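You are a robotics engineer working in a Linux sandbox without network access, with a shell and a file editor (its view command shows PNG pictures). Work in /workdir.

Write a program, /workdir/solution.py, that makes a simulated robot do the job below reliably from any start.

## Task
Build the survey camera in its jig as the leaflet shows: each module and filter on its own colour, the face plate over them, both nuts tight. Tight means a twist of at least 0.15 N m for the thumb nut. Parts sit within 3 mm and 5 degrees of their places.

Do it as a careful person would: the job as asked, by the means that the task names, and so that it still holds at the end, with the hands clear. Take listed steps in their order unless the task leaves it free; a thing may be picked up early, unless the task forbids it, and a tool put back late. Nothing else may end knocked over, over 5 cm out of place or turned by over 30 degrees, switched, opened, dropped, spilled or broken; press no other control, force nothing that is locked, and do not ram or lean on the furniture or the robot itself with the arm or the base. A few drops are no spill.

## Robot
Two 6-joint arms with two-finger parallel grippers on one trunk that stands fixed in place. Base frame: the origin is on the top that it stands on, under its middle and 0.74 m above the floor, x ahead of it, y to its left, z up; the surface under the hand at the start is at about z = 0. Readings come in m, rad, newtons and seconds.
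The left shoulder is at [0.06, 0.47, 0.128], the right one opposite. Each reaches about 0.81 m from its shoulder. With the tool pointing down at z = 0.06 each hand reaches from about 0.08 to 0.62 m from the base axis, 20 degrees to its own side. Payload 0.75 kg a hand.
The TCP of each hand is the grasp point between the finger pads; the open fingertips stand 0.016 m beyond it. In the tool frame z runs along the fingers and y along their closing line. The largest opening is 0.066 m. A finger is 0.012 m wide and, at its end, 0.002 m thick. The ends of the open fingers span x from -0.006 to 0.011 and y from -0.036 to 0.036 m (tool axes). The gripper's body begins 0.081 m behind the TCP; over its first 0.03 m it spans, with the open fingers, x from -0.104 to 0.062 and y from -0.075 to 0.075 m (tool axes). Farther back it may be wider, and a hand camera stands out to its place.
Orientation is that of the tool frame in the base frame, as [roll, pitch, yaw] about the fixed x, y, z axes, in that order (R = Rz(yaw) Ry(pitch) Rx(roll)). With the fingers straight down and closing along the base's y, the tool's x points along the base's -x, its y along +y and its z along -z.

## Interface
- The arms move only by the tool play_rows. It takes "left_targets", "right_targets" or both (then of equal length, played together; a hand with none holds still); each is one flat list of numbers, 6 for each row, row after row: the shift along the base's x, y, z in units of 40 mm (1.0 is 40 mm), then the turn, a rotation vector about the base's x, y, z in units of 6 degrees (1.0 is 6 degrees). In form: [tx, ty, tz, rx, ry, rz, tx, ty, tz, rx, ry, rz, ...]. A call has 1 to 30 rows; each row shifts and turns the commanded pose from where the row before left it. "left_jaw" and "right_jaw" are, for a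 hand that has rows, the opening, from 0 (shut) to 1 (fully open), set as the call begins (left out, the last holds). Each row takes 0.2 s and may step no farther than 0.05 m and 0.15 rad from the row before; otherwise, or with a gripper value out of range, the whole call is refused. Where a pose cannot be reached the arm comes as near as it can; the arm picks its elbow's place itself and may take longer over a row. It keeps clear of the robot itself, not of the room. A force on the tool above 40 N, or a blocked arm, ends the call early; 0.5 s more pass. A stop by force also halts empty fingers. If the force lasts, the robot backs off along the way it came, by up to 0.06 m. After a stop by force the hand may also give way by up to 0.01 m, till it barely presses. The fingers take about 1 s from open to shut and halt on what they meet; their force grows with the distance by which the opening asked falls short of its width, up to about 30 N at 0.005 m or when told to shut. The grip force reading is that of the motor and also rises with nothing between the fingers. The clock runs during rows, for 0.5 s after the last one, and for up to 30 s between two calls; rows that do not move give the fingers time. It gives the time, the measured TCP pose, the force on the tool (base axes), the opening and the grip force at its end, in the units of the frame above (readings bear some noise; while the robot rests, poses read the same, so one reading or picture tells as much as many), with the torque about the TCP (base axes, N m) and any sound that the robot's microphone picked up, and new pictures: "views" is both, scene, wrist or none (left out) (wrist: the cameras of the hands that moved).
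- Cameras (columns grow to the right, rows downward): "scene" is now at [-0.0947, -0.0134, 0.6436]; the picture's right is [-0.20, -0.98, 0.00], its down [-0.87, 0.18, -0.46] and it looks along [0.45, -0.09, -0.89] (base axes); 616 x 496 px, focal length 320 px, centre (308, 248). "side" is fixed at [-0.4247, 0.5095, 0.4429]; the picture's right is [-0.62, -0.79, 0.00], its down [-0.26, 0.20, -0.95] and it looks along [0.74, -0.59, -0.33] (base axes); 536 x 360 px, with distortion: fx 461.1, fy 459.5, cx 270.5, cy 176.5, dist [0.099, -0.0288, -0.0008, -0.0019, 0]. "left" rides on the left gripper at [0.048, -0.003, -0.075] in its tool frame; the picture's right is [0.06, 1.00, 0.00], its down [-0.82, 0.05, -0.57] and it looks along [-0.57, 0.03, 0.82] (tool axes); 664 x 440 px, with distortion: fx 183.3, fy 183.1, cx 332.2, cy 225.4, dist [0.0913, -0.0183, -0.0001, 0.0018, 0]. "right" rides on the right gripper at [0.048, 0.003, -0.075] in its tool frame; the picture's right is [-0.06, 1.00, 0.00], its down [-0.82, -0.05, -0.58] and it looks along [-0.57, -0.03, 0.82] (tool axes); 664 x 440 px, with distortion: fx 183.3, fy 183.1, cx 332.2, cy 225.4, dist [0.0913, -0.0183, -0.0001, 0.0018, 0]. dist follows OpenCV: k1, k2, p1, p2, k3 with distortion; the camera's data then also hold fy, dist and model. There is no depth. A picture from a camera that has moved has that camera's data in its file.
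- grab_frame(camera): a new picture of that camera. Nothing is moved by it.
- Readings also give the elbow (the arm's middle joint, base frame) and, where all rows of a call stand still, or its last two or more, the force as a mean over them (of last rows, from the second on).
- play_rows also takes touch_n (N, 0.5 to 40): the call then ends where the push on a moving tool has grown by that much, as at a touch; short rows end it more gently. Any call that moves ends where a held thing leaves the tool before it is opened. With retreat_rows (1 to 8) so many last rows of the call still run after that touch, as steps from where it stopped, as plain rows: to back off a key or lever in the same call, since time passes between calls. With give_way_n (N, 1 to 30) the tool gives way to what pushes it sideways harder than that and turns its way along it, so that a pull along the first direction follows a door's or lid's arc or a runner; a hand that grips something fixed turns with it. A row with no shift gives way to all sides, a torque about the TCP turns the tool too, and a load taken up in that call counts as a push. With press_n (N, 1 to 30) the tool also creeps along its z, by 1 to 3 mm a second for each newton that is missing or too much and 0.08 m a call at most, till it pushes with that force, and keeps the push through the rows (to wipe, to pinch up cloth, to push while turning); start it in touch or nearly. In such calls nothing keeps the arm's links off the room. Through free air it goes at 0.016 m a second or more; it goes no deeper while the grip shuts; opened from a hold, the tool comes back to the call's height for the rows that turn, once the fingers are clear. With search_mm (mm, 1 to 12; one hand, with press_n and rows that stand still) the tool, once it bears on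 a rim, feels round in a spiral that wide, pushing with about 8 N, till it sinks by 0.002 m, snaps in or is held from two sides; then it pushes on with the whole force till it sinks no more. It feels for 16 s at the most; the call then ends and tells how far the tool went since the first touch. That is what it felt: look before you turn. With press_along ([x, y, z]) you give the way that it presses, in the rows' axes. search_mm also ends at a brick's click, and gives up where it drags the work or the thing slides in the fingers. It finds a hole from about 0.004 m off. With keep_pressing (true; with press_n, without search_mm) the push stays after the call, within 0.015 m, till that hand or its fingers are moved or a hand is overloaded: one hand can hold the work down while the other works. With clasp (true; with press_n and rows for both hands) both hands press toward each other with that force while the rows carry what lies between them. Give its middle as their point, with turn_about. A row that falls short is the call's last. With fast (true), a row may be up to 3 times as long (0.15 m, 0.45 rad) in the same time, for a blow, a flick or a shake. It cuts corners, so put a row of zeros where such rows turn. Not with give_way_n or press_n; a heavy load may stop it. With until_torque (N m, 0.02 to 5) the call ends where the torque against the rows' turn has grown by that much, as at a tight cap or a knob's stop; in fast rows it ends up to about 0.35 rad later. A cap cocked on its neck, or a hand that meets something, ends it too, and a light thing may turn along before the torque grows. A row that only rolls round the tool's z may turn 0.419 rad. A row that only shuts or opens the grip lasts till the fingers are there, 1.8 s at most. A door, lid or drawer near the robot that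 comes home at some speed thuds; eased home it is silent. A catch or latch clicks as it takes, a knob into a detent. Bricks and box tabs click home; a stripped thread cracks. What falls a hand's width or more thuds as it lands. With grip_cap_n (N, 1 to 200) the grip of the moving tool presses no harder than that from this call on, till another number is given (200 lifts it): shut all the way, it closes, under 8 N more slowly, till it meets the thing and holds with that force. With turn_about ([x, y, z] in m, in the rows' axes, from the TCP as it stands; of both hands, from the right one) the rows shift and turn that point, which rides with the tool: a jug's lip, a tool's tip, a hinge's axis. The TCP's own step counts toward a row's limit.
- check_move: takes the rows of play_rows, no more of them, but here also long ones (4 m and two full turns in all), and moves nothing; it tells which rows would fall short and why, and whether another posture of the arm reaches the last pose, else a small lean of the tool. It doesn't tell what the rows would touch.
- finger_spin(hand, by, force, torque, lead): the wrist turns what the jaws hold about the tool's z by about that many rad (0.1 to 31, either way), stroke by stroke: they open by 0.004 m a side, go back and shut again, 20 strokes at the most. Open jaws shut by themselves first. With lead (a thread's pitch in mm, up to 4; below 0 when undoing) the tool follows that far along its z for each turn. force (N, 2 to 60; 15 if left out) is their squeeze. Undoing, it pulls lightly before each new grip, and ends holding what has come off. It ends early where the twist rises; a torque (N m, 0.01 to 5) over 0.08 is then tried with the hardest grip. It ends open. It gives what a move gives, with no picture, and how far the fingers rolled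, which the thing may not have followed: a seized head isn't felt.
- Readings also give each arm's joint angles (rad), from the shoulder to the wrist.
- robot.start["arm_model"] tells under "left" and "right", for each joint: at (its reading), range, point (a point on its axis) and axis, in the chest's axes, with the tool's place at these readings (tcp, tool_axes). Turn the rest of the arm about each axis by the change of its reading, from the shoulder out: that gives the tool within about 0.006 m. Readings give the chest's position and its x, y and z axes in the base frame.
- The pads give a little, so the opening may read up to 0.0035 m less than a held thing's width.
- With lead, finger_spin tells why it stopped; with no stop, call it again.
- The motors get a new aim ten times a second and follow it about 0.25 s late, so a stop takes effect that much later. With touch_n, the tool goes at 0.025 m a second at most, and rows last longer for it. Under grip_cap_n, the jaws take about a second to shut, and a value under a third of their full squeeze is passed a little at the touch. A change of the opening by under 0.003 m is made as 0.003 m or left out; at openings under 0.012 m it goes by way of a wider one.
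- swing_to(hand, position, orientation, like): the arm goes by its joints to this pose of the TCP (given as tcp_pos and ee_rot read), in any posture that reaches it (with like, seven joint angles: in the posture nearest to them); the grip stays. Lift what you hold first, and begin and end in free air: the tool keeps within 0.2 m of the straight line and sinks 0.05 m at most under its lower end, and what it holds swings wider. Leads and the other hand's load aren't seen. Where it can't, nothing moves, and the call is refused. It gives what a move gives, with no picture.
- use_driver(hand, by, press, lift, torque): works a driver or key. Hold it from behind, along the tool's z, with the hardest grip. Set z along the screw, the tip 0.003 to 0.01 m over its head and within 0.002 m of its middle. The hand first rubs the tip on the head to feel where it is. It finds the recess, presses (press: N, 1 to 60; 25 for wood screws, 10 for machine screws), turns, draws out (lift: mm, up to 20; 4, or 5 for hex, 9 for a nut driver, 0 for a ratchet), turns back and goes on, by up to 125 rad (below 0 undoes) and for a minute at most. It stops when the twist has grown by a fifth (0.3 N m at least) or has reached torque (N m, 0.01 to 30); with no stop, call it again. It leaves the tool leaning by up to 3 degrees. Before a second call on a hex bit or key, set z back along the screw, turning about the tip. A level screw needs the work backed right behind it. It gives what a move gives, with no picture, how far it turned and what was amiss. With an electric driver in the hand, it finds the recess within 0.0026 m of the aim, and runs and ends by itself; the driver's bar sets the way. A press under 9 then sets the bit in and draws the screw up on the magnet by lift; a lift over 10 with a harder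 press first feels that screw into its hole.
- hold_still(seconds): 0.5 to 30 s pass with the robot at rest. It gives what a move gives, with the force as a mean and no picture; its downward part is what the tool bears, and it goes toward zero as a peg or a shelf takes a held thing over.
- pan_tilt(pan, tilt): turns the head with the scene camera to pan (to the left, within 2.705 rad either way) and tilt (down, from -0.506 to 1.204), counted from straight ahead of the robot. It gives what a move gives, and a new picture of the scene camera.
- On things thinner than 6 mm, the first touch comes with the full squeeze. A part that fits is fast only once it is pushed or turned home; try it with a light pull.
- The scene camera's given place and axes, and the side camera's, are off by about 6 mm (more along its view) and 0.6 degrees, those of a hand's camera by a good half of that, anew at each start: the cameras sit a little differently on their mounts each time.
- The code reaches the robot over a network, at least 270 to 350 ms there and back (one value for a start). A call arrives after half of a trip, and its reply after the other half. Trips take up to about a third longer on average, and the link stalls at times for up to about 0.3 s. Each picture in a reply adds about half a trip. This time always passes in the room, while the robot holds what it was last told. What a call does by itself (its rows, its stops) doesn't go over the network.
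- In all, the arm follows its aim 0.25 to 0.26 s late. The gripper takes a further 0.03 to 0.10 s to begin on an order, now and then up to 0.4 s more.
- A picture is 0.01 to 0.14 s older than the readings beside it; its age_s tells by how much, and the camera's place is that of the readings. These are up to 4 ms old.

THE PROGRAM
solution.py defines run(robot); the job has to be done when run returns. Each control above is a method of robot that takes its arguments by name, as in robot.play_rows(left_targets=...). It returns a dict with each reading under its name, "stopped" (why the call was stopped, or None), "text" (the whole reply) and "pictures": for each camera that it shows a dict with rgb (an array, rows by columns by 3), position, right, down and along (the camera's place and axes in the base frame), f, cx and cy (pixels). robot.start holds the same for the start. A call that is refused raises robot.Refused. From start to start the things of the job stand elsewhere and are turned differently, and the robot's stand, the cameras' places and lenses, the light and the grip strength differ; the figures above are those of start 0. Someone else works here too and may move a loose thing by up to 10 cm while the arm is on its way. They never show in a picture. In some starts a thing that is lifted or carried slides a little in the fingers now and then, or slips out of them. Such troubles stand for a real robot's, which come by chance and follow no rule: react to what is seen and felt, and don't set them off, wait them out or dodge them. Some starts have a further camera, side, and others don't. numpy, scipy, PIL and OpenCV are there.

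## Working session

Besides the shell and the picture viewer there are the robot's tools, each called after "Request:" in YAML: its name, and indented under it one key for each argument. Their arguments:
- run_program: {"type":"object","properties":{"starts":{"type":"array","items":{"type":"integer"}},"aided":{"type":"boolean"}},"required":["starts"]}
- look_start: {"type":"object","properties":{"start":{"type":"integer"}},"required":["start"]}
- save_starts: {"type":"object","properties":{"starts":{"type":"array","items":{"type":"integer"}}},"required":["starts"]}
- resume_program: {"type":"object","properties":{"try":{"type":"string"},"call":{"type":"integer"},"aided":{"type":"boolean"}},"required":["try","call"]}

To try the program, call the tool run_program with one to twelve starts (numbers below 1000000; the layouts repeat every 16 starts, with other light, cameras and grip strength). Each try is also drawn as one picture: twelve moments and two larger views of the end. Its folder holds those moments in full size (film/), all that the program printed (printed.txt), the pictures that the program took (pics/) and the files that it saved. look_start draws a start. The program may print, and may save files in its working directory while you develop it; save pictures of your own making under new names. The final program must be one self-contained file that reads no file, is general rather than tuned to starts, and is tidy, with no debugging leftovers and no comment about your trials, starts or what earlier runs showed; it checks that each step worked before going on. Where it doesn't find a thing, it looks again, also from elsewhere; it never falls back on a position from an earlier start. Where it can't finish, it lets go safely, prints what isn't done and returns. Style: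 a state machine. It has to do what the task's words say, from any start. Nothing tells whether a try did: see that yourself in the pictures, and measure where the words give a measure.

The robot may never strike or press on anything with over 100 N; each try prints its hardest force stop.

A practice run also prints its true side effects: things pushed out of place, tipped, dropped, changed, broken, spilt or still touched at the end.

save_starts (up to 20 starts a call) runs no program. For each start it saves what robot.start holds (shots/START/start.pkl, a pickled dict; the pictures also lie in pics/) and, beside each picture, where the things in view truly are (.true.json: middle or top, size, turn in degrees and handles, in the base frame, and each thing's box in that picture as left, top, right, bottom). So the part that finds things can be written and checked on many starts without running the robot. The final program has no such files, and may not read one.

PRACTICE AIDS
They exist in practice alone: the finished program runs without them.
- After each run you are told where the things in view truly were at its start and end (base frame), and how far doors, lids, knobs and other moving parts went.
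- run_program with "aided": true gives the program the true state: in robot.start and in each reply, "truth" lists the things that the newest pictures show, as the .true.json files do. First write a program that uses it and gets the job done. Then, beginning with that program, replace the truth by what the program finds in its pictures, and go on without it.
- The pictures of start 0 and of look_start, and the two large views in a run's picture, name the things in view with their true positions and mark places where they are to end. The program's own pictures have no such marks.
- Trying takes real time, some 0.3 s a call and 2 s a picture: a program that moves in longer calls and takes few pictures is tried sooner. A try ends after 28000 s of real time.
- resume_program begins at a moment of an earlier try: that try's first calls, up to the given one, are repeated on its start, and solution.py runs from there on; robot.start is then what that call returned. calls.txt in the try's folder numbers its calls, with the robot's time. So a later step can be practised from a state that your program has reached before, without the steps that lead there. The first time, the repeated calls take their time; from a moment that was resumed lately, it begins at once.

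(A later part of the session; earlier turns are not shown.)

```bash
cd /workdir && cat src/d_vision.py src/e_arm.py
```

```text
# ----------------------------------------------------------------------------- pictures and edge fitting

def log_colour(rgb):
    return np.log(np.asarray(rgb, np.float32) + 12)


def chroma(rgb):
    """Colour apart from brightness, as a complex number."""
    r, g, b = np.moveaxis(log_colour(rgb), -1, 0)
    return (2 * r - g - b) / 6 ** 0.5 + 1j * (g - b) / 2 ** 0.5


HUES = {"red": 0, "gold": 48, "green": 132, "blue": 212, "purple": 277}


def likeness(rgb, paint):
    """How strongly colours speak for a paint; about 0 for neutral ones."""
    if paint in HUES:
        own = chroma(rgb) * np.exp(-1j * HUES[paint] * DEG)
        return np.clip(own.real - 0.8 * np.abs(own.imag), -0.1, 1.1)
    if paint == "black":
        return np.clip(0.6 * (np.log(200) - log_colour(rgb).max(-1)) - 0.6 * np.abs(chroma(rgb)), -0.3, 1.2)
    return np.zeros(np.shape(rgb)[:-1])


class View:
    """A picture, its lens, and the pose of its camera (x right, y down, z along)."""

    def __init__(self, picture, pose=None):
        self.rgb = np.asarray(picture["rgb"], np.float32)
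        self.focal = np.array([picture["f"], picture.get("fy") or picture["f"]], float)
        self.centre = np.array([picture["cx"], picture["cy"]], float) - 0.5
        self.dist = np.zeros(5) if picture.get("dist") is None else np.array(picture["dist"], float)
        axes = np.array([picture["right"], picture["down"], picture["along"]], float).T
        self.pose = pose or Pose(picture["position"], square_up(axes))

    def _bend(self, x, y):
        k1, k2, p1, p2, k3 = self.dist
        r2 = np.minimum(x * x + y * y, 4.5)
        gain = 1 + r2 * (k1 + r2 * (k2 + r2 * k3))
        bent = (x * gain + 2 * p1 * x * y + p2 * (r2 + 2 * x * x), y * gain + p1 * (r2 + 2 * y * y) + 2 * p2 * x * y)
        return np.stack(bent, -1) * self.focal + self.centre

    def pixel(self, points):
        own = self.pose.inv @ points
        depth = np.maximum(own[..., 2], 1e-4)
        return self._bend(own[..., 0] / depth, own[..., 1] / depth)

    def ray(self, pixels):
        flat = (pixels - self.centre) / self.focal
        for _ in range(10 if self.dist.any() else 0):
            flat = flat + 0.9 * (pixels - self._bend(flat[..., 0], flat[..., 1])) / self.focal
        return unit(np.concatenate([flat, np.ones_like(flat[..., :1])], -1)) @ self.pose.R.T

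    def on_level(self, pixels, z):
        rays = self.ray(np.asarray(pixels, float))
        return self.pose.p + rays * ((z - self.pose.p[2]) / np.minimum(rays[..., 2:], -1e-3))

    def shows(self, pixels, margin=0):
        height, width = self.rgb.shape[:2]
        return np.all((pixels >= margin) & (pixels <= np.array([width, height]) - 1 - margin), -1)

    def colour(self, pixels):
        return sample(self.rgb, pixels)


def sample(image, pixels):
    """Bilinear values of an image at (column, row) places."""
    height, width = image.shape[:2]
    u = np.clip(pixels[..., 0], 0, width - 1.001)
    v = np.clip(pixels[..., 1], 0, height - 1.001)
    i, j = u.astype(int), v.astype(int)
    a, b = u - i, v - j
    if image.ndim == 3:
        a, b = a[..., None], b[..., None]
    return (image[j, i] * (1 - a) + image[j, i + 1] * a) * (1 - b) + (image[j + 1, i] * (1 - a) + image[j + 1, i + 1] * a) * b


Edges = namedtuple("Edges", "points normals behind ahead")
Fit = namedtuple("Fit", "pose share count information")


def visible_edges(view, shape, pose, others=(), step=1.5 * MM, room=1.5):
    """The places where a shape shows a clean change of paint, with the paints on both sides."""
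    eye = view.pose.p
    points, tangents = wire(shape, pose.inv @ eye, step)
    pixels = view.pixel(pose @ points)
    along = unit(view.pixel(pose @ (points + tangents * 1e-5)) - pixels)
    normals = np.c_[along[:, 1], -along[:, 0]]
    probes = pixels[:, None] + normals[:, None] * np.array([-room, -0.1, 0.1, room])[:, None]
    depth, paint = cast([(shape, pose), *others], eye, view.ray(probes))
    own_depth = np.linalg.norm(pose @ points - eye, axis=1)
    good = (paint[:, 0] == paint[:, 1]) & (paint[:, 1] != paint[:, 2]) & (paint[:, 2] == paint[:, 3])
    good &= (np.abs(depth[:, 1:3].min(1) - own_depth) < 1.5 * MM) & view.shows(pixels, 4)
    good &= (paint != "skip").all(1) & ~np.isin(paint, ("white", "")).all(1)
    return Edges(points[good], normals[good], paint[good, 1], paint[good, 2])


def contrast(edges, colours):
    """For colours sampled across each edge: high on its near side, low on its far side."""
    value = np.zeros(colours.shape[:-1])
    for paint in set(edges.behind) | set(edges.ahead):
        for side, sign in ((edges.behind, 1), (edges.ahead, -1)):
            rows = side == paint
            value[rows] += sign * likeness(colours[rows], paint)
    return value


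def find_edges(view, edges, pose, reach):
    """The nearest fitting edge across each expected one: its pixel, and whether there is one."""
    fine, gap = 0.25, 6
    offsets = np.arange(-reach - 2.5, reach + 2.51, fine)
    start = view.pixel(pose @ edges.points)
    colours = view.colour(start[:, None] + edges.normals[:, None] * offsets[:, None])
    value = contrast(edges, colours)
    drop = np.zeros_like(value)
    drop[:, gap:-gap] = value[:, :-2 * gap] - value[:, 2 * gap:]
    slope = np.linalg.norm(ndimage.gaussian_filter1d(colours, 2.5, axis=1, order=1, mode="nearest"), axis=2)
    peak = (slope >= np.roll(slope, 1, 1)) & (slope > np.roll(slope, -1, 1)) & (np.abs(offsets) <= reach)
    merit = np.where(peak & (drop > 0.07), np.minimum(drop, 0.5) * np.sqrt(slope), 0)
    merit *= np.exp(-0.5 * (offsets / reach) ** 2)
    best, rows = np.clip(merit.argmax(1), 1, len(offsets) - 2), np.arange(len(start))
    a, b, c = slope[rows, best - 1], slope[rows, best], slope[rows, best + 1]
    offset = offsets[best] + fine * np.clip(0.5 * (a - c) / np.minimum(a - 2 * b + c, -1e-9), -1, 1)
    return start + edges.normals * offset[:, None], merit[rows, best] > 0


def slide_search(view, shape, pose, radius, others=(), yaws=(0.0,), stride=2 * MM, axes=(X, Y)):
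    """The shift along two axes, and the turn about the upright, that best lay a shape on the picture."""
    grid = np.arange(-radius, radius + 1e-9, stride)
    shifts = grid[:, None, None] * axes[0] + grid[None, :, None] * axes[1]
    shifts = shifts[np.linalg.norm(shifts, axis=2) <= radius + 1e-9]
    soft = cv2.GaussianBlur(view.rgb, (0, 0), 1.0)
    maps, best = {}, (-np.inf, pose)
    for yaw in yaws:
        turned = Pose(pose.p, turn(Z * yaw) @ pose.R)
        edges = shape if isinstance(shape, Edges) else visible_edges(view, shape, turned, others, 2 * MM)
        if len(edges.points) < 6:
            continue
        edges = Edges(*(field[::max(1, len(edges.points) // 90)] for field in edges))
        pixels = view.pixel((turned @ edges.points)[:, None] + shifts)
        drop = np.zeros(pixels.shape[:2])
        for paint in set(edges.behind) | set(edges.ahead):
            if paint not in maps:
                maps[paint] = likeness(soft, paint)
            for side, sign in ((edges.behind, 1), (edges.ahead, -1)):
                rows = side == paint
                across = 2.0 * edges.normals[rows, None]
                drop[rows] += sign * (sample(maps[paint], pixels[rows] - across) - sample(maps[paint], pixels[rows] + across))
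        score = np.tanh(drop / 0.3).mean(0)
        if score.max() > best[0]:
            best = (score.max(), turned.moved(shifts[score.argmax()]))
    return best[1], best[0]


def fit(view, shape, pose, spread, others=(), prior=None, reaches=(4, 2.5, 1.5, 1.5), step=1.5 * MM):
    """Moves a shape (or given edges) onto a picture. spread says how far it may lie from prior."""
    prior = prior or pose
    spread = np.asarray(spread, float)
    firmness = np.diag(spread ** -2.0) if spread.ndim == 1 else np.linalg.inv(spread)
    share, count, information = 0.0, 0, np.zeros((6, 6))
    for reach in reaches:
        edges = shape if isinstance(shape, Edges) else visible_edges(view, shape, pose, others, step)
        if len(edges.points) < 6:
            return Fit(pose, 0.0, 0, np.zeros((6, 6)))
        seen, found = find_edges(view, edges, pose, reach)
        noise = 0.15 * max(1.0, found.sum() / 25) ** 0.5

        def miss(candidate):
            return np.sum((view.pixel(candidate @ edges.points) - seen) * edges.normals, 1)

        error = miss(pose)
        slopes = np.stack([(miss(pose.nudged(d * 1e-5)) - error) / 1e-5 for d in np.eye(6)], 1)
        change = np.zeros(6)
        for scale in np.linspace(reach / 2, max(reach / 5, 0.3), 5):
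            weight = found / (1 + ((error + slopes @ change) / scale) ** 2) ** 1.5 / noise ** 2
            information = slopes.T @ (slopes * weight[:, None])
            pull = firmness @ pose.twist_to(prior) - slopes.T @ (weight * error)
            change = np.linalg.solve(information + firmness, pull)
        pose = pose.nudged(change)
        count = int(np.sum(found & (np.abs(miss(pose)) < 0.7)))
        share = count / len(found)
    return Fit(pose, share, count, information)


# ----------------------------------------------------------------------------- the arms

JOINTS = [0, 1, 3, 4, 5, 6]          # the readings list a seventh, fixed joint
DOWN = np.diag([-1.0, 1.0, -1.0])
OPENING = 66 * MM
TIP = np.array([3.6, 0, 16]) * MM    # middle of the fingertips' end in the tool frame
PLAY = np.array([3.5, 19, 7, 2.5, 4, 4]) * 1e-3      # half of each joint's friction band, rad
ENCODER = 0.5e-3                     # noise of a joint reading, rad
# Expected size of an arm's errors: joint zeros, sag per metre of lever, its stand, its camera's mount.
ERROR_SIZES = np.r_[[0.04] * 6, [0.025] * 6, [0.012, 0.012, 0.004, 0.005, 0.005, 0.01], [0.004] * 3, [0.007] * 3]


def twist_map(lever):
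    """Carries a twist about one point over to a point that lies lever away from it."""
    matrix = np.eye(6)
    matrix[:3, 3:] = np.cross(np.eye(3), lever).T
    return matrix


def finger_edges(view, opening):
    """The outline of the two fingertips, in the tool frame, as the hand's camera sees it."""
    points, normals = [], []
    for side in (-1, 1):
        front = np.array([8.65 * MM, side * opening / 2, TIP[2]])
        back = np.array([-1.45 * MM, side * opening / 2, TIP[2]])
        outer, inner = np.array([0.19, side * 0.485, -1]), np.array([-0.354, side * 0.099, -1])
        lines = ((0.8 * front + 0.2 * back, 0.2 * front + 0.8 * back, -side),
                 (front + side * MM * Y + outer * 3 * MM, front + side * MM * Y + outer * 22 * MM, side),
                 (back + inner * 2 * MM, back + inner * 25 * MM, -side))
        for a, b, sign in lines:
            along = unit(view.pixel(b) - view.pixel(a))
            points.append(np.linspace(a, b, 14))
            normals.append(np.tile(sign * np.array([along[1], -along[0]]), (14, 1)))
    count = 14 * len(points)
    return Edges(np.vstack(points), np.vstack(normals), np.full(count, "black"), np.full(count, ""))


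class Chain:
    """The joints of one arm, and its errors as far as they are known."""

    def __init__(self, start, side):
        model = start["arm_model"][side]
        chest = Pose(start["chest position"], square_up(np.array(start["chest axes"]).T))
        self.rest = np.array(model["at"])[JOINTS]
        self.limits = np.array(model["range"])[JOINTS]
        self.points = chest @ np.array(model["point"])[JOINTS]
        self.axes = unit(np.array(model["axis"])[JOINTS] @ chest.R.T)
        self.tool = chest @ Pose(model["tcp"], square_up(np.array(model["tool_axes"]).T))
        self.shoulder = self.points[1]
        self.errors = np.zeros(len(ERROR_SIZES))

    def nominal(self, q):
        """Tool pose and Jacobian as the robot itself reckons them."""
        link, points, axes = Pose(), [], []
        for point, axis, angle in zip(self.points, self.axes, q - self.rest):
            points.append(link @ point)
            axes.append(link.R @ axis)
            R = turn(axis * angle)
            link = link @ Pose(point - R @ point, R)
        tool = link @ self.tool
        return tool, np.vstack([np.cross(axes, tool.p - np.array(points)).T, np.array(axes).T])

    def actual(self, q):
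        """Tool pose and Jacobian with the errors taken in."""
        lever = -self.nominal(q)[1][2]
        tool, jacobian = self.nominal(q + self.errors[:6] + self.errors[6:12] * lever)
        stand = Pose(self.shoulder).nudged(self.errors[12:18]) @ Pose(-self.shoulder)
        return stand @ tool, jacobian

    @staticmethod
    def solve(forward, target, q):
        """Joint angles that bring forward to target, or None."""
        q = np.array(q, float)
        for _ in range(30):
            tool, jacobian = forward(q)
            miss = tool.twist_to(target)
            if np.abs(miss).max() < 2e-5:
                return q
            change = np.linalg.solve(jacobian.T @ jacobian + 1e-6 * np.eye(6), jacobian.T @ miss)
            q += change * min(1.0, 0.5 / np.abs(change).max())
        return None

    def reach(self, target):
        """Joint angles, elbow up and well inside their ranges, for a true tool pose; or None."""
        wrist = target.p - 0.2 * target.R[:, 2] - self.shoulder
        share = np.linalg.norm(wrist) / 0.606
        if not 0.27 < share < 0.99:
            return None
        heading = np.arctan2(wrist[1], wrist[0])
        bend = 2 * np.arccos(share)
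        rise = np.arctan2(wrist[2], np.hypot(*wrist[:2]))
        q = np.array([heading * np.sign(self.axes[0, 2]), 1.37 - rise - bend / 2, bend + 0.2, 0, 1.3, 0])
        guess, jacobian = self.actual(q)
        q[5] = wrap(guess.yaw - target.yaw) * -np.sign(jacobian[5, 5])
        q = self.solve(self.actual, target, q)
        if q is None:
            return None
        q[5] = wrap(q[5])
        inside = np.all(q > self.limits[:, 0] + 0.12) and np.all(q < self.limits[:, 1] - 0.12)
        return q if inside and q[2] > 0.48 and q[4] > 0.3 and abs(q[3]) < 1.3 else None


class Arm:
    """One arm: its readings, its camera, and moves that allow for the friction of its joints."""

    def __init__(self, robot, side):
        self.robot, self.side = robot, side
        self.chain = Chain(robot.start, side)
        self.read(robot.start)
        self.aim = self.q.copy()                 # the joints' command
        self.sag = np.zeros(6)                   # command minus reading, in the middle of the friction band
        given = View(robot.start["pictures"].get(side) or robot.grab_frame(camera=side)["pictures"][side])
        self.given_mount = self.chain.nominal(self.q)[0].inv @ given.pose
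        self.sightings = []                      # (joints, camera pose, information) from the housing
        self.finger_fit = None
        self.view = None

    # readings and calibration

    def read(self, reply):
        self.reply = reply
        q = np.array(reply[self.side + "_joint angles"])[JOINTS]
        told = Pose(reply[self.side + "_tcp_pos"], Rotation.from_euler("xyz", reply[self.side + "_ee_rot"]).as_matrix())
        tool, jacobian = self.chain.nominal(q)
        weight = np.array([3.0] * 3 + [1.0] * 3)
        scaled = jacobian * weight[:, None]
        self.q = q + np.linalg.solve(scaled.T @ scaled + 0.3 * np.eye(6), scaled.T @ (weight * tool.twist_to(told)))
        self.width = reply[self.side + "_grip_width"]
        if self.side in (reply.get("pictures") or {}):
            self.view = View(reply["pictures"][self.side])

    @property
    def tool(self):
        return self.chain.actual(self.q)[0]

    @property
    def mount(self):
        return self.given_mount.nudged(self.chain.errors[18:])

    def look(self):
        self.read(self.robot.grab_frame(camera=self.side))
        self.view.pose = self.tool @ self.mount
        return self.view

    def sight_fingers(self, pictures):
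        """Finds where the camera sits on the hand from pictures of the open fingers."""
        view = View(self.reply["pictures"][self.side], self.mount)
        view.rgb = np.median(pictures, 0).astype(np.float32)
        edges = finger_edges(view, self.width)
        start = slide_search(view, edges, Pose(), 10 * MM, stride=MM)[0]
        found = fit(view, edges, start, [0.005] * 3 + [0.01] * 3, prior=Pose(), reaches=(6, 4, 3, 2, 1.5))
        if found.share > 0.6:
            carry = np.linalg.inv(twist_map(view.pose.p - found.pose.p))
            self.finger_fit = (found.pose.inv @ view.pose, carry.T @ found.information @ carry)
        return found.share > 0.6

    def sight_housing(self, view, found, housing):
        """Takes a fit of the housing as a measurement of the camera's pose."""
        camera = housing @ found.pose.inv @ view.pose
        carry = np.linalg.inv(twist_map(view.pose.p - found.pose.p))
        self.sightings.append((self.q.copy(), camera, carry.T @ found.information @ carry))
        self.calibrate()

    def calibrate(self):
        chain = self.chain
        for _ in range(3):
            normal = np.diag(ERROR_SIZES ** -2.0)
            pull = -normal @ chain.errors
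            for q, seen, information in self.sightings:
                tool, jacobian = chain.actual(q)
                camera = tool @ self.mount
                joints = twist_map(camera.p - tool.p) @ jacobian
                slopes = np.hstack([joints, joints * -jacobian[2], twist_map(camera.p - chain.shoulder),
                                    np.kron(np.eye(2), tool.R)])
                scatter = joints @ joints.T * (1.5 * ENCODER) ** 2 + np.diag([0.1 * MM] * 3 + [1e-3] * 3) ** 2
                weight = information @ np.linalg.inv(np.eye(6) + scatter @ information)
                normal += slopes.T @ weight @ slopes
                pull += slopes.T @ weight @ camera.twist_to(seen)
            if self.finger_fit:
                seen, information = self.finger_fit
                normal[18:, 18:] += information
                pull[18:] += information @ self.mount.twist_to(seen)
            chain.errors = chain.errors + np.linalg.solve(normal, pull)

    # moves

    def play(self, aims, jaw=None, **options):
        """Runs the joints' command through a list of aims, one row each."""
        poses = [self.chain.nominal(q)[0] for q in [self.aim, *aims]]
        scale = np.array([0.04] * 3 + [6 * DEG] * 3)
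        rows = [a.twist_to(b) / scale for a, b in zip(poses, poses[1:])]
        if jaw is not None:
            options[self.side + "_jaw"] = float(np.clip(jaw / OPENING, 0, 1))
        for first in range(0, len(rows), 30):
            options[self.side + "_targets"] = np.ravel(rows[first:first + 30]).tolist()
            self.read(self.robot.play_rows(**options))
            if self.reply["stopped"]:
                self.aim = self.q + self.sag
                return False
        self.aim = np.array(aims[-1])
        return True

    def follow(self, path, jaw=None, pace=1.0, **options):
        """Leads the joints along a path of wanted readings, each pulled through its friction band."""
        before, aims, last = self.q.copy(), [], self.aim
        way = np.zeros(6)
        for a, b in zip([before, *path], path):
            way = np.where(np.abs(b - a) > 0.4e-3, np.sign(b - a), way)
            goal = b + self.sag + way * PLAY
            step = self.chain.nominal(last)[0].twist_to(self.chain.nominal(goal)[0])
            count = int(np.ceil(max(np.linalg.norm(step[:3]) / 0.035, np.linalg.norm(step[3:]) / 0.13, 1e-6) / pace))
            aims += [last + (goal - last) * (k + 1) / count for k in range(count)]
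            last = goal
        if not self.play(aims + [last] * 3 + [path[-1] + self.sag], jaw, **options):
            return False
        lag = last - self.q
        went = way * (self.q - before) > 1.5e-3
        self.sag = np.where(went, lag - way * PLAY, np.clip(self.sag, lag - PLAY, lag + PLAY))
        return True

    def line(self, target, jaw=None, pace=1.0, **options):
        """A straight move of the tool to a true pose."""
        start, path, q = self.tool, [], self.q
        twist = start.twist_to(target)
        count = int(np.ceil(max(np.linalg.norm(twist[:3]) / 0.02, np.linalg.norm(twist[3:]) / 0.12, 1e-6) / pace))
        for k in range(count):
            q = Chain.solve(self.chain.actual, start.nudged(twist * (k + 1) / count), q)
            if q is None:
                return False
            path.append(q)
        return self.follow(path, jaw, **options)

    def settle(self, target, tolerance=0.5 * MM, point=TIP, tries=6):
        """Corrects the tool until a point that rides with it is at its place."""
        for _ in range(tries):
            tool = self.tool
            miss = target @ point - tool @ point
            if max(np.hypot(*miss[:2]), abs(miss[2]) / 2, np.linalg.norm(tool.twist_to(target)[3:]) * 0.04) < tolerance:
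                return True
            if not self.line(target):
                return False
        return False
```

```bash
cd /workdir && cat dev/lib.py dev/mont.py dev/logwrap.py dev/e4.py
```

```text
import glob, pickle, sys, os
for f in sorted(glob.glob('/workdir/src/[a-z]_*.py')): exec(compile(open(f).read(), f, 'exec'))
np.set_printoptions(precision=4, suppress=True, linewidth=200)
from mont import mont
def load(run): return pickle.load(open(f'/workdir/runs/{run}/log.pkl','rb'))
def overlay(view, items, others=(), half=None, size=500, centre=None):
    px=[];ok=[]
    for shape,pose in items:
        e=visible_edges(view,shape,pose,others)
        if len(e.points)==0: continue
        s,f=find_edges(view,e,pose,1.5); p=view.pixel(pose@e.points); px.append(p); ok.append(f&(np.linalg.norm(s-p,axis=1)<.7))
    px=np.vstack(px) if px else np.array([[330,200.]]);ok=np.concatenate(ok) if ok else [False]
    c=(px.min(0)+px.max(0))/2 if centre is None else np.array(centre); half=half or (px.max(0)-px.min(0)).max()/2+10; s=size/(2*half)
    M=np.array([[s,0,size/2-s*c[0]],[0,s,size/2-s*c[1]]])
    im=cv2.warpAffine((255*(view.rgb[:,:,::-1]/255)**.75).astype(np.uint8),M,(size,size),flags=cv2.INTER_CUBIC)
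    for p,o in zip(px,ok): cv2.circle(im,tuple(np.round(M@[*p,1]).astype(int).tolist()),1,(0,255,255) if o else (0,0,255),-1)
    return im
import sys, cv2, numpy as np
def mont(files, out, cols=2, crop=None, scale=1, label=True):
    ims=[]
    for f in files:
        im=cv2.imread(f) if isinstance(f,str) else f
        if crop: im=im[crop[1]:crop[3],crop[0]:crop[2]]
        if scale!=1: im=cv2.resize(im,None,fx=scale,fy=scale,interpolation=cv2.INTER_CUBIC if scale>1 else cv2.INTER_AREA)
        im=im.copy()
        if label and isinstance(f,str): cv2.putText(im,f.split('/')[-1][:-4],(4,16),0,0.55,(0,255,255),1)
        ims.append(im)
    h=max(i.shape[0] for i in ims); w=max(i.shape[1] for i in ims)
    ims=[cv2.copyMakeBorder(i,0,h-i.shape[0],0,w-i.shape[1],0) for i in ims]
    while len(ims)%cols: ims.append(np.zeros_like(ims[0]))
    cv2.imwrite(out,np.vstack([np.hstack(ims[i:i+cols]) for i in range(0,len(ims),cols)]))
if __name__=='__main__':
    import argparse
    a=argparse.ArgumentParser(); a.add_argument('dir'); a.add_argument('names',nargs='+'); a.add_argument('-c',type=int,default=2); a.add_argument('-s',type=float,default=1); a.add_argument('-r',default=None); a.add_argument('-o',default='view/a.png')
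    a=a.parse_args()
    import glob
    fs=[f for n in a.names for f in sorted(glob.glob(f'{a.dir}/{n}*.png'))]
    mont(fs,a.o,a.c,[int(x) for x in a.r.split(',')] if a.r else None,a.s)

import pickle
np.set_printoptions(precision=3, suppress=True, linewidth=200)
LOG = []
def say(*a): print(*a, file=open('say.txt', 'a'))
def save(): pickle.dump(LOG, open('log.pkl', 'wb'))
def truth(r, name): return [t for t in r['truth'] if t['name'] == name]
def run(robot):
    try: go(robot)
    finally: save()
def tp(x,y,z,yaw=0,tilt=0): return Pose((x,y,z), turn(Z*yaw*DEG)@turn(-Y*tilt*DEG)@DOWN)
def go(robot):
    H = np.array(truth(robot.start, 'camera housing')[0]['centre']); H = Pose.flat(H[0], H[1])
    A = {h: Arm(robot, h) for h in ('left', 'right')}
    for h, s in (('left', 1), ('right', -1)): A[h].follow([A[h].chain.reach(tp(.3, .47*s, .22))])
    h, s = ('left', 1) if H.p[1] > 0 else ('right', -1)
    a = A[h]; shape = housing_shape(('blue', 'green', 'red', 'purple')); pics = []
    for yaw in (-150, -80, 0, 50):
        d = turn(Z*yaw*s*DEG)@X
        q = a.chain.reach(tp(H.p[0]+d[0]*.025, H.p[1]+d[1]*.025+s*.01, .11, yaw*s))
        a.follow([q]); v = a.look(); pics.append(v.rgb)
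        p, sc = slide_search(v, shape, H, .03 if not a.sightings else .012)
        f = fit(v, shape, p, [.02]*3+[.1]*3, reaches=(5, 4, 3, 2, 1.5, 1.5))
        say('cal', yaw, sc, f.share, f.count, H.twist_to(f.pose)*1000, (a.q-q)*1000)
        a.sight_housing(v, f, H); LOG.append(('cal', h, a.q.copy(), a.reply, f.pose.p, f.pose.R))
    say(a.sight_fingers(pics)); a.calibrate(); say(a.chain.errors*1000)
    rng = np.random.default_rng(0)
    for i in range(8):
        T = tp(H.p[0]+.02+rng.uniform(-.005, .005), H.p[1]+rng.uniform(-.02, .02), .085+rng.uniform(-.01, .01), rng.uniform(-10, 10))
        for k in range(5):
            q0 = a.q.copy(); qd = Chain.solve(a.chain.actual, T, a.q)
            a.line(T); say(i, k, 'want', np.round((qd-q0)*1000, 1), 'qerr', np.round((a.q-qd)*1000, 1), 'sag', np.round(a.sag*1000), 'err', np.round(T.twist_to(a.tool)*1000, 1))
        for k in range(2):
            v = a.look(); f = fit(v, shape, H, [.02]*3+[.1]*3); true = H@f.pose.inv@a.tool
            say('   vision', f.share, np.round(T.twist_to(true)*1000, 2), 'read', np.round(T.twist_to(a.tool)*1000, 2), a.reply['time'])
            LOG.append(('srv', h, a.q.copy(), a.reply, f.pose.p, f.pose.R))
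            if k == 0: robot.hold_still(seconds=3)
```

Request:
run_program:
  starts: [4,1]
  aided: true

```text
start 4: the program crashed; ended at 13 s after 4 calls; force stops 0; side effects: none; picture: runs/006_start4/film.png
truly, at the start (base frame, m): blue camera module middle [0.136, 0.086, 0.02], turned -6.0 degrees; blue lens filter middle [0.402, -0.002, 0.009], turned 34.0 degrees; green camera module middle [0.237, 0.265, 0.02], turned -104.0 degrees; green lens filter middle [0.458, -0.156, 0.009], turned 167.0 degrees; red camera module middle [0.321, 0.255, 0.02], turned 106.0 degrees; red lens filter middle [0.441, 0.071, 0.009], turned -166.0 degrees; purple camera module middle [0.233, 0.421, 0.02], turned -101.0 degrees; purple lens filter middle [0.311, -0.143, 0.009], turned 89.0 degrees; face plate middle [0.253, -0.362, 0.013], turned 11.0 degrees; thumb nut middle [0.284, 0.202, 0.011], turned 61.0 degrees; thumb nut middle [0.158, 0.188, 0.011], turned 167.0 degrees; camera housing middle [0.288, 0.02, 0.032], turned -90.0 degrees; leaflet middle [0.626, -0.002, 0.133], turned -84.0 degrees; torch middle [0.663, 0.54, 0.022], turned -94.0 degrees
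truly, at the end (base frame, m): blue camera module middle [0.136, 0.086, 0.02], turned -6.0 degrees; blue lens filter middle [0.402, -0.002, 0.009], turned 34.0 degrees; green camera module middle [0.237, 0.265, 0.02], turned -104.0 degrees; green lens filter middle [0.458, -0.156, 0.009], turned 167.0 degrees; red camera module middle [0.321, 0.255, 0.02], turned 106.0 degrees; red lens filter middle [0.441, 0.071, 0.009], turned -166.0 degrees; purple camera module middle [0.233, 0.421, 0.02], turned -101.0 degrees; purple lens filter middle [0.311, -0.143, 0.009], turned 89.0 degrees; face plate middle [0.253, -0.362, 0.013], turned 11.0 degrees; thumb nut middle [0.284, 0.202, 0.011], turned 61.0 degrees; thumb nut middle [0.158, 0.188, 0.011], turned 167.0 degrees; camera housing middle [0.288, 0.02, 0.032], turned -90.0 degrees; leaflet middle [0.626, -0.002, 0.133], turned -84.0 degrees; tablet computer middle [0.663, -0.5, 0.004], turned -86.0 degrees
Traceback (most recent call last):
  File "solution.py", line 644, in run
    try: go(robot)
         ~~^^^^^^^
  File "solution.py", line 656, in go
    a.follow([q]); v = a.look(); pics.append(v.rgb)
                       ~~~~~~^^
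  File "solution.py", line 533, in look
    self.read(self.robot.grab_frame(camera=self.side))
    ~~~~~~~~~^^^^^^^^^^^^^^^^^^^^^^^^^^^^^^^^^^^^^^^^^
  File "solution.py", line 514, in read
    q = np.array(reply[self.side + "_joint angles"])[JOINTS]
                 ~~~~~^^^^^^^^^^^^^^^^^^^^^^^^^^^^^
KeyError: 'left_joint angles'

start 1: the program crashed; ended at 11 s after 4 calls; force stops 0; side effects: none; picture: runs/006_start1/film.png
truly, at the start (base frame, m): blue camera module middle [0.282, 0.289, 0.02], turned -112.0 degrees; blue lens filter middle [0.182, -0.06, 0.009], turned -144.0 degrees; green camera module middle [0.436, 0.458, 0.02], turned 170.0 degrees; green lens filter middle [0.342, -0.006, 0.009], turned 97.0 degrees; red camera module middle [0.286, 0.539, 0.02], turned 32.0 degrees; red lens filter middle [0.387, 0.077, 0.009], turned 31.0 degrees; purple camera module middle [0.443, 0.302, 0.02], turned -71.0 degrees; purple lens filter middle [0.28, -0.009, 0.009], turned -164.0 degrees; face plate middle [0.186, -0.289, 0.013], turned -124.0 degrees; thumb nut middle [0.33, 0.357, 0.011], turned -5.0 degrees; thumb nut middle [0.075, 0.11, 0.011], turned 58.0 degrees; tablet computer middle [0.663, -0.4, 0.004], turned -86.0 degrees; camera housing middle [0.288, 0.12, 0.032], turned -90.0 degrees; power bank middle [0.663, -0.72, 0.008], turned -94.0 degrees
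truly, at the end (base frame, m): blue camera module middle [0.282, 0.289, 0.02], turned -112.0 degrees; blue lens filter middle [0.182, -0.06, 0.009], turned -144.0 degrees; green camera module middle [0.436, 0.458, 0.02], turned 170.0 degrees; green lens filter middle [0.342, -0.006, 0.009], turned 97.0 degrees; red camera module middle [0.286, 0.539, 0.02], turned 32.0 degrees; red lens filter middle [0.387, 0.077, 0.009], turned 31.0 degrees; purple camera module middle [0.443, 0.302, 0.02], turned -71.0 degrees; purple lens filter middle [0.28, -0.009, 0.009], turned -164.0 degrees; face plate middle [0.186, -0.289, 0.013], turned -124.0 degrees; thumb nut middle [0.33, 0.357, 0.011], turned -5.0 degrees; thumb nut middle [0.075, 0.11, 0.011], turned 58.0 degrees; camera housing middle [0.288, 0.12, 0.032], turned -90.0 degrees; leaflet middle [0.56, 0.027, 0.133], turned -82.0 degrees; tablet computer middle [0.663, -0.4, 0.004], turned -86.0 degrees
Traceback (most recent call last):
  File "solution.py", line 644, in run
    try: go(robot)
         ~~^^^^^^^
  File "solution.py", line 656, in go
    a.follow([q]); v = a.look(); pics.append(v.rgb)
                       ~~~~~~^^
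  File "solution.py", line 533, in look
    self.read(self.robot.grab_frame(camera=self.side))
    ~~~~~~~~~^^^^^^^^^^^^^^^^^^^^^^^^^^^^^^^^^^^^^^^^^
  File "solution.py", line 514, in read
    q = np.array(reply[self.side + "_joint angles"])[JOINTS]
                 ~~~~~^^^^^^^^^^^^^^^^^^^^^^^^^^^^^
KeyError: 'left_joint angles'
```

Request:
run_program:
  starts: [4,1]
  aided: true

```text
start 4: the program ran to its end; ended at 165 s after 74 calls; force stops 0; side effects: none; picture: runs/007_start4/film.png
truly, at the start (base frame, m): blue camera module middle [0.136, 0.086, 0.02], turned -6.0 degrees; blue lens filter middle [0.402, -0.002, 0.009], turned 34.0 degrees; green camera module middle [0.237, 0.265, 0.02], turned -104.0 degrees; green lens filter middle [0.458, -0.156, 0.009], turned 167.0 degrees; red camera module middle [0.321, 0.255, 0.02], turned 106.0 degrees; red lens filter middle [0.441, 0.071, 0.009], turned -166.0 degrees; purple camera module middle [0.233, 0.421, 0.02], turned -101.0 degrees; purple lens filter middle [0.311, -0.143, 0.009], turned 89.0 degrees; face plate middle [0.253, -0.362, 0.013], turned 11.0 degrees; thumb nut middle [0.284, 0.202, 0.011], turned 61.0 degrees; thumb nut middle [0.158, 0.188, 0.011], turned 167.0 degrees; camera housing middle [0.288, 0.02, 0.032], turned -90.0 degrees; leaflet middle [0.626, -0.002, 0.133], turned -84.0 degrees; torch middle [0.663, 0.54, 0.022], turned -94.0 degrees
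truly, at the end (base frame, m): blue camera module middle [0.136, 0.086, 0.02], turned -6.0 degrees; blue lens filter middle [0.402, -0.002, 0.009], turned 34.0 degrees; green camera module middle [0.237, 0.265, 0.02], turned -104.0 degrees; green lens filter middle [0.458, -0.156, 0.009], turned 167.0 degrees; red camera module middle [0.321, 0.255, 0.02], turned 106.0 degrees; red lens filter middle [0.441, 0.071, 0.009], turned -166.0 degrees; purple camera module middle [0.233, 0.421, 0.02], turned -101.0 degrees; purple lens filter middle [0.311, -0.143, 0.009], turned 89.0 degrees; face plate middle [0.253, -0.362, 0.013], turned 11.0 degrees; thumb nut middle [0.284, 0.202, 0.011], turned 61.0 degrees; thumb nut middle [0.158, 0.188, 0.011], turned 167.0 degrees; camera housing middle [0.288, 0.02, 0.032], turned -90.0 degrees; leaflet middle [0.626, -0.002, 0.133], turned -84.0 degrees; tablet computer middle [0.663, -0.5, 0.004], turned -86.0 degrees

start 1: the program ran to its end; ended at 157 s after 74 calls; force stops 0; side effects: none; picture: runs/007_start1/film.png
truly, at the start (base frame, m): blue camera module middle [0.282, 0.289, 0.02], turned -112.0 degrees; blue lens filter middle [0.182, -0.06, 0.009], turned -144.0 degrees; green camera module middle [0.436, 0.458, 0.02], turned 170.0 degrees; green lens filter middle [0.342, -0.006, 0.009], turned 97.0 degrees; red camera module middle [0.286, 0.539, 0.02], turned 32.0 degrees; red lens filter middle [0.387, 0.077, 0.009], turned 31.0 degrees; purple camera module middle [0.443, 0.302, 0.02], turned -71.0 degrees; purple lens filter middle [0.28, -0.009, 0.009], turned -164.0 degrees; face plate middle [0.186, -0.289, 0.013], turned -124.0 degrees; thumb nut middle [0.33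, 0.357, 0.011], turned -5.0 degrees; thumb nut middle [0.075, 0.11, 0.011], turned 58.0 degrees; tablet computer middle [0.663, -0.4, 0.004], turned -86.0 degrees; camera housing middle [0.288, 0.12, 0.032], turned -90.0 degrees; power bank middle [0.663, -0.72, 0.008], turned -94.0 degrees
truly, at the end (base frame, m): blue camera module middle [0.282, 0.289, 0.02], turned -112.0 degrees; blue lens filter middle [0.182, -0.06, 0.009], turned -144.0 degrees; green camera module middle [0.436, 0.458, 0.02], turned 170.0 degrees; green lens filter middle [0.342, -0.006, 0.009], turned 97.0 degrees; red camera module middle [0.286, 0.539, 0.02], turned 32.0 degrees; red lens filter middle [0.387, 0.077, 0.009], turned 31.0 degrees; purple camera module middle [0.443, 0.302, 0.02], turned -71.0 degrees; purple lens filter middle [0.28, -0.009, 0.009], turned -164.0 degrees; face plate middle [0.186, -0.289, 0.013], turned -124.0 degrees; thumb nut middle [0.33, 0.357, 0.011], turned -5.0 degrees; thumb nut middle [0.075, 0.11, 0.011], turned 58.0 degrees; camera housing middle [0.288, 0.12, 0.032], turned -90.0 degrees; leaflet middle [0.56, 0.027, 0.133], turned -82.0 degrees; tablet computer middle [0.663, -0.4, 0.004], turned -86.0 degrees
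```

```bash
cd /workdir; cat runs/007_start4/say.txt
```

```text
cal -150 0.4054002949388827 0.9136986301369863 667 [  8.09   -4.495  -5.276   4.301 -58.312 -23.328] [ -4.429  29.166 -10.109  12.542  16.718  -5.001]
cal -80 0.7007670216268717 0.9131614654002713 673 [-5.318  3.639  0.501  3.689 11.393  0.933] [  1.516 -10.187  31.732  -4.249 -32.616   1.169]
cal 0 0.831503498513505 0.9634146341463414 711 [-0.587 -0.386  0.449 -2.304  5.222 -0.792] [  7.217   3.575  -9.383 -17.715   9.579  13.393]
cal 50 0.8066212044869325 0.9502196193265008 649 [ 0.125 -0.822  0.219 -3.458  2.571  0.349] [  4.054   6.338 -14.534  -4.654  17.657   3.179]
True
[ -6.854  -8.01    8.999  38.887  20.191   6.928   0.     -1.974   2.898  -0.468   0.762  -0.      8.342   2.439   0.41   -0.662   1.643   0.427  -4.029  -0.878  -3.339   0.155 -11.705  -2.429]
0 0 want [   22.5   155.1  -153.6     5.    -10.6 -1015.3] qerr [ -1.7 -11.9  19.4   6.8 -23.6  -7.5] sag [ -7. -11. -15.  10.   8.  -5.] err [ -0.2  -0.5   0.5 -17.3  -1.6  -4.3]
0 1 want [  1.7  11.9 -19.4  -6.8  23.6   7.5] qerr [-0.5  3.4 -6.5 -2.5  7.4  4.5] sag [ -6. -14.  -8.  12.   0.  -9.] err [ 0.7  0.3  0.1  5.  -0.1  4.5]
0 2 want [ 0.5 -3.4  6.5  2.5 -7.4 -4.5] qerr [-1.  -0.6  7.   2.8 -5.8 -5.7] sag [ -5. -14. -15.   9.   6.  -4.] err [-0.3  0.5 -1.8 -0.7  2.7 -4.2]
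0 3 want [ 1.   0.6 -7.  -2.8  5.8  5.8] qerr [ 2.5 -0.9 -1.3 -2.   2.6  5.6] sag [ -8. -13. -14.  12.   4.  -9.] err [-0.8 -0.3  0.9  1.3 -1.6  2.8]
0 4 want [-2.5  0.9  1.3  2.  -2.6 -5.6] qerr [-3.   2.4 -0.8 -2.7 -0.6  0. ] sag [ -5. -15. -13.  14.   4.  -9.] err [ 1.9  0.8 -1.   2.1 -1.9  2.5]
   vision 0.9428172942817294 [ 2.13  0.57 -0.87  3.91 -2.51  3.05] read [ 2.02  0.61 -0.69  0.55 -1.72  2.57] 42.5
   vision 0.9414225941422594 [ 2.07  0.23 -0.01  2.18 -3.84  2.63] read [ 1.99  0.31 -0.15  0.4  -2.54  0.83] 47.8
1 0 want [-24.2 -94.7 125.6   2.6 -30.3 223.3] qerr [ 0.6  0.3 -2.   2.7 -0.1  0.6] sag [ -5. -16. -11.  11.   4. -10.] err [-0.5 -0.9  0.4 -2.9  1.4  0.6]
1 1 want [-0.6 -0.2  2.  -2.7  0.1 -0.6] qerr [ 1.2  0.3 -3.  -4.4  7.6  1.6] sag [ -7. -16.  -8.  16.   1. -12.] err [-0.1  0.8  0.7  6.3 -1.3 -0.6]
1 2 want [-1.2 -0.3  3.   4.3 -7.6 -1.6] qerr [-0.7 -0.1 -2.2  1.5  3.3 -2.4] sag [ -6. -16.  -6.  14.  -3.  -9.] err [-0.   0.1  0.7  0.1  1.8 -1.4]
1 3 want [ 0.7  0.1  2.2 -1.5 -3.3  2.4] qerr [ 1.8 -0.6  2.1 -1.8 -3.1 -0.6] sag [ -8. -16.  -8.  16.   1.  -8.] err [-0.4 -0.3 -0.3 -0.6 -2.3 -2.8]
1 4 want [-1.8  0.6 -2.1  1.8  3.1  0.6] qerr [-2.   0.1  0.2  2.7 -0.2  1.4] sag [ -6. -16.  -8.  13.   1. -10.] err [ 0.4  0.3 -0.1 -1.2  2.4  4.1]
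   vision 0.9377593360995851 [ 0.39  0.45 -0.08 -2.48  2.91  4.28] read [ 0.3   0.31  0.04 -1.3   2.33  4.02] 59.3
   vision 0.9502762430939227 [ 0.12  0.47  0.11 -3.4   2.65  4.04] read [ 0.05  0.33  0.22 -1.15  0.98  4.52] 64.7
2 0 want [   4.9   -9.5    2.6   -1.6    7.6 -253. ] qerr [ 0.8 -4.3 11.7  1.7 -9.3 -5.9] sag [ -6. -11. -20.  12.  10.  -4.] err [-1.2  0.6 -1.3 -2.5  0.5 -6.4]
2 1 want [ -0.8   4.2 -11.6  -1.7   9.3   5.9] qerr [-3.4  1.2 -9.1  0.5  7.9  1.6] sag [ -3. -12. -11.  11.   2.  -6.] err [ 1.8  0.1  2.1 -0.2  0.4  5.1]
2 2 want [ 3.4 -1.2  9.1 -0.5 -8.  -1.7] qerr [ 2.6 -2.4  8.2 -4.9 -7.2  4.3] sag [ -6. -10. -19.  16.   9. -10.] err [-0.6  0.4 -1.2  1.1 -4.9  0.6]
2 3 want [-2.6  2.4 -8.2  4.9  7.3 -4.3] qerr [-1.   1.1 -2.5  7.3  0.6 -3.4] sag [ -5. -11. -16.   9.   9.  -7.] err [-0.6 -0.9  0.2 -4.2  5.8 -0.8]
2 4 want [ 1.  -1.1  2.5 -7.3 -0.6  3.3] qerr [-0.2  0.5 -2.2 -3.5  1.2 -1. ] sag [ -4. -12. -14.  12.   8.  -6.] err [ 0.8  0.1  0.4  1.2 -3.2 -1.6]
   vision 0.9293478260869565 [ 0.61  0.22  0.38 -1.87 -3.76 -1.21] read [ 0.79  0.17  0.56  1.08 -3.31 -1.61] 76.2
   vision 0.9375 [ 0.44  0.07  0.68 -3.14 -4.85 -1.78] read [ 0.52  0.01  0.79  0.92 -3.46 -1.79] 81.5
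3 0 want [  27.2  134.  -224.4    3.6   91.4   88.4] qerr [ 3.  -0.  -1.2 -0.4  2.9  4.8] sag [ -7. -12. -13.  13.   5. -10.] err [-1.5 -0.5  0.4  1.6  0.4  1.8]
3 1 want [-3.   0.   1.3  0.3 -2.9 -4.8] qerr [ 0.6 -0.3  0.7 -2.8 -2.9  1.5] sag [ -8. -12. -14.  13.   8. -12.] err [ 0.4 -0.3 -0.  -1.  -3.6  0.6]
3 2 want [-0.6  0.4 -0.7  2.8  2.9 -1.5] qerr [-0.9 -0.2 -0.9 -1.   2.  -0.7] sag [ -8. -12. -13.  14.   6. -11.] err [ 0.5  0.5  0.4  1.2 -0.4 -0. ]
3 3 want [ 0.9  0.2  0.9  1.  -2.   0.8] qerr [ 1.3 -0.3  6.6  2.3 -0.7 -0.3] sag [ -9. -12. -19.  12.   6. -11.] err [-1.7  0.7 -1.8  3.9  4.5 -1.4]
3 4 want [-1.3  0.3 -6.5 -2.3  0.7  0.3] qerr [-2.2 -1.1 -2.1 -3.2 -1.1 -3.6] sag [ -7. -12. -17.  15.   7. -11.] err [ 1.9  0.2  1.2 -2.3 -4.8 -1.8]
   vision 0.9509536784741145 [ 2.    0.04  2.26 -1.85 -4.29 -1.63] read [ 1.91 -0.    2.35 -2.25 -3.57 -1.84] 93.1
   vision 0.956343792633015 [ 2.17 -0.59  3.02 -1.16 -4.92 -1.93] read [ 2.2  -0.63  3.3  -4.7  -5.26 -1.98] 98.5
4 0 want [-16.1 -67.1 158.4   2.5 -84.8  71.9] qerr [-1.3  6.9 -7.4  4.7  5.  -3.4] sag [ -6. -18. -10.  10.   2.  -7.] err [ 0.1 -0.6 -1.4  1.7  6.1 -1.1]
4 1 want [ 1.3 -6.8  7.3 -4.6 -4.9  3.4] qerr [ 2.2 -5.2  6.  -4.6 -1.1  2.3] sag [ -8. -13. -16.  15.   4. -10.] err [-0.7  0.9  0.9  1.9 -4.1 -0.8]
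4 2 want [-2.2  5.2 -6.   4.6  1.1 -2.3] qerr [-1.7 -1.5 -1.9 -0.6  2.6 -4.4] sag [ -6. -12. -14.  15.   1.  -5.] err [ 0.9  0.4  1.3 -0.4 -0.9 -2.8]
4 3 want [ 1.7  1.5  1.9  0.6 -2.6  4.4] qerr [-0.1 -1.7  8.2  2.2 -7.8  5.7] sag [ -6. -10. -22.  13.   9. -11.] err [-0.6  0.3 -1.6 -2.1  1.3  6.2]
4 4 want [ 0.   1.7 -8.2 -2.2  7.8 -5.7] qerr [-0.6 -1.1 -5.   0.1  1.6 -5.5] sag [ -6.  -9. -17.  13.   7.  -5.] err [ 0.7 -0.8  2.1 -4.1 -2.1 -4.9]
   vision 0.9578804347826086 [ 0.96 -0.61  2.32 -6.47 -1.47 -4.3 ] read [ 0.83 -0.8   2.21 -4.   -2.04 -4.89] 110.0
   vision 0.96875 [ 1.19 -0.76  2.72 -6.68 -1.1  -3.59] read [ 0.85 -0.98  2.86 -5.71 -2.14 -4.88] 115.4
5 0 want [ 30.1  40.4 -86.2  -0.8  51.8 113.4] qerr [ 1.8  7.  -9.4 -2.5  8.4  4.1] sag [ -8. -16.  -8.  16.  -1. -10.] err [-0.3 -0.5 -0.9  6.4  0.5  1.9]
5 1 want [-1.8 -7.   9.4  2.5 -8.3 -4.1] qerr [-3.4 -0.2  5.4  0.9 -3.2 -1.5] sag [ -5. -16. -13.  15.   2.  -8.] err [ 1.1  1.3 -1.5  1.3  1.7  2. ]
5 2 want [ 3.4  0.2 -5.3 -0.9  3.2  1.5] qerr [ 1.5 -0.5 -6.7 -0.1  3.   4.1] sag [ -6. -16.  -6.  15.  -1. -12.] err [-0.2 -1.3  2.3 -3.7 -2.   2.6]
5 3 want [-1.4  0.5  6.7  0.1 -3.  -4.1] qerr [-2.9 -0.5  4.8  0.8 -2.  -9.1] sag [ -3. -15. -11.  15.   1.  -3.] err [ 0.9  1.3 -1.2  1.7  1.7 -6.1]
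5 4 want [ 2.9  0.5 -4.8 -0.8  2.1  9.1] qerr [ 4.3 -0.7 -2.3 -1.4  2.3  6.8] sag [ -8. -15.  -9.  16.  -1. -10.] err [-1.7 -1.   1.1 -0.  -1.6  2.3]
   vision 0.9293478260869565 [-1.64 -1.32  0.82  3.46 -2.8   2.31] read [-1.65 -1.02  1.13 -0.18 -1.66  2.32] 126.5
   vision 0.9239130434782609 [-1.73 -1.67  1.28  3.81 -4.48  1.75] read [-1.9  -1.41  1.33 -0.74 -2.01  2.57] 131.8
6 0 want [-24.2 -30.7  36.1   1.5  -4.   89.5] qerr [-3.  -2.8 12.5  0.4 -7.3 -1.7] sag [ -5. -12. -21.  16.   6.  -8.] err [ 0.6  2.  -2.3  2.   1.6  1.3]
6 1 want [  3.    2.7 -12.4  -0.4   7.2   1.7] qerr [  3.    1.6 -10.4   0.7   7.2   3.7] sag [ -8. -13. -11.  15.  -1. -12.] err [-1.  -1.7  2.3 -1.7 -0.1  0.8]
6 2 want [-3.  -1.5 10.4 -0.7 -7.3 -3.7] qerr [-0.9  0.9  3.1  0.2 -5.6 -5.6] sag [ -7. -14. -14.  15.   4.  -6.] err [ 0.5 -0.1 -1.4 -1.5 -0.6 -4.6]
6 3 want [ 0.9 -0.9 -3.2 -0.2  5.7  5.6] qerr [ 3.8 -1.1  0.  -2.3  1.2  7.2] sag [-10. -13. -14.  15.   3. -13.] err [-1.4 -0.5  0.6  1.2 -2.   3. ]
6 4 want [-3.8  1.1  0.   2.3 -1.3 -7.2] qerr [-5.9 -1.3  1.2 -0.  -0.6 -6.4] sag [ -5. -12. -14.  15.   4.  -7.] err [ 2.6  1.6  0.3 -0.6 -0.3 -0.5]
   vision 0.9605442176870749 [ 2.56  1.41  0.43  1.53 -2.17 -0.21] read [ 2.5   1.58  0.53 -0.78 -0.39 -0.57] 142.8
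   vision 0.9605442176870749 [ 2.48  0.99  1.15 -0.1  -3.31 -0.71] read [ 2.46  1.25  1.22 -2.04 -0.93 -0.7 ] 148.2
7 0 want [  -5.7  -29.    75.2   -0.2  -43.9 -211.5] qerr [ 1.9  4.4 -5.6 -0.3  0.5  3.6] sag [ -6. -16.  -9.  15.   3. -11.] err [-0.2 -1.5 -0.6 -0.4 -0.6  1.6]
7 1 want [-1.9 -4.4  5.6  0.4 -0.5 -3.6] qerr [-1.4  1.3 -0.8  1.4  3.  -6.6] sag [ -5. -18.  -8.  15.   0.  -4.] err [ 0.2  0.6 -0.5  2.4  2.9 -4.9]
7 2 want [ 1.4 -1.3  0.7 -1.4 -2.9  6.6] qerr [ 3.7  0.8 -0.1 -1.1  0.2  7.6] sag [ -9. -18.  -8.  16.  -0. -12.] err [-1.5 -0.7 -0.4  1.4 -0.4  3.7]
7 3 want [-3.7 -0.9  0.1  1.1 -0.3 -7.6] qerr [-4.3 -0.7  0.5  2.5 -2.1 -5. ] sag [ -4. -18.  -8.  13.  -0.  -7.] err [ 1.6  0.5  0.2 -3.2  1.1 -0.2]
7 4 want [ 4.3  0.7 -0.6 -2.5  2.1  5. ] qerr [ 2.2 -1.  -0.6 -0.9 -0.1  3.9] sag [ -7. -17.  -8.  14.   0. -11.] err [-0.7 -0.6  0.7 -1.1 -1.6  1.5]
   vision 0.9592944369063772 [-0.54 -0.78  0.32 -5.62 -3.26  1.9 ] read [-0.54 -0.98  0.51 -3.   -1.79  1.64] 159.5
   vision 0.937584803256445 [-0.62 -0.45  0.19 -5.6  -1.74  1.81] read [-0.85 -0.67  0.39 -3.08 -1.97  1.62] 164.8
```

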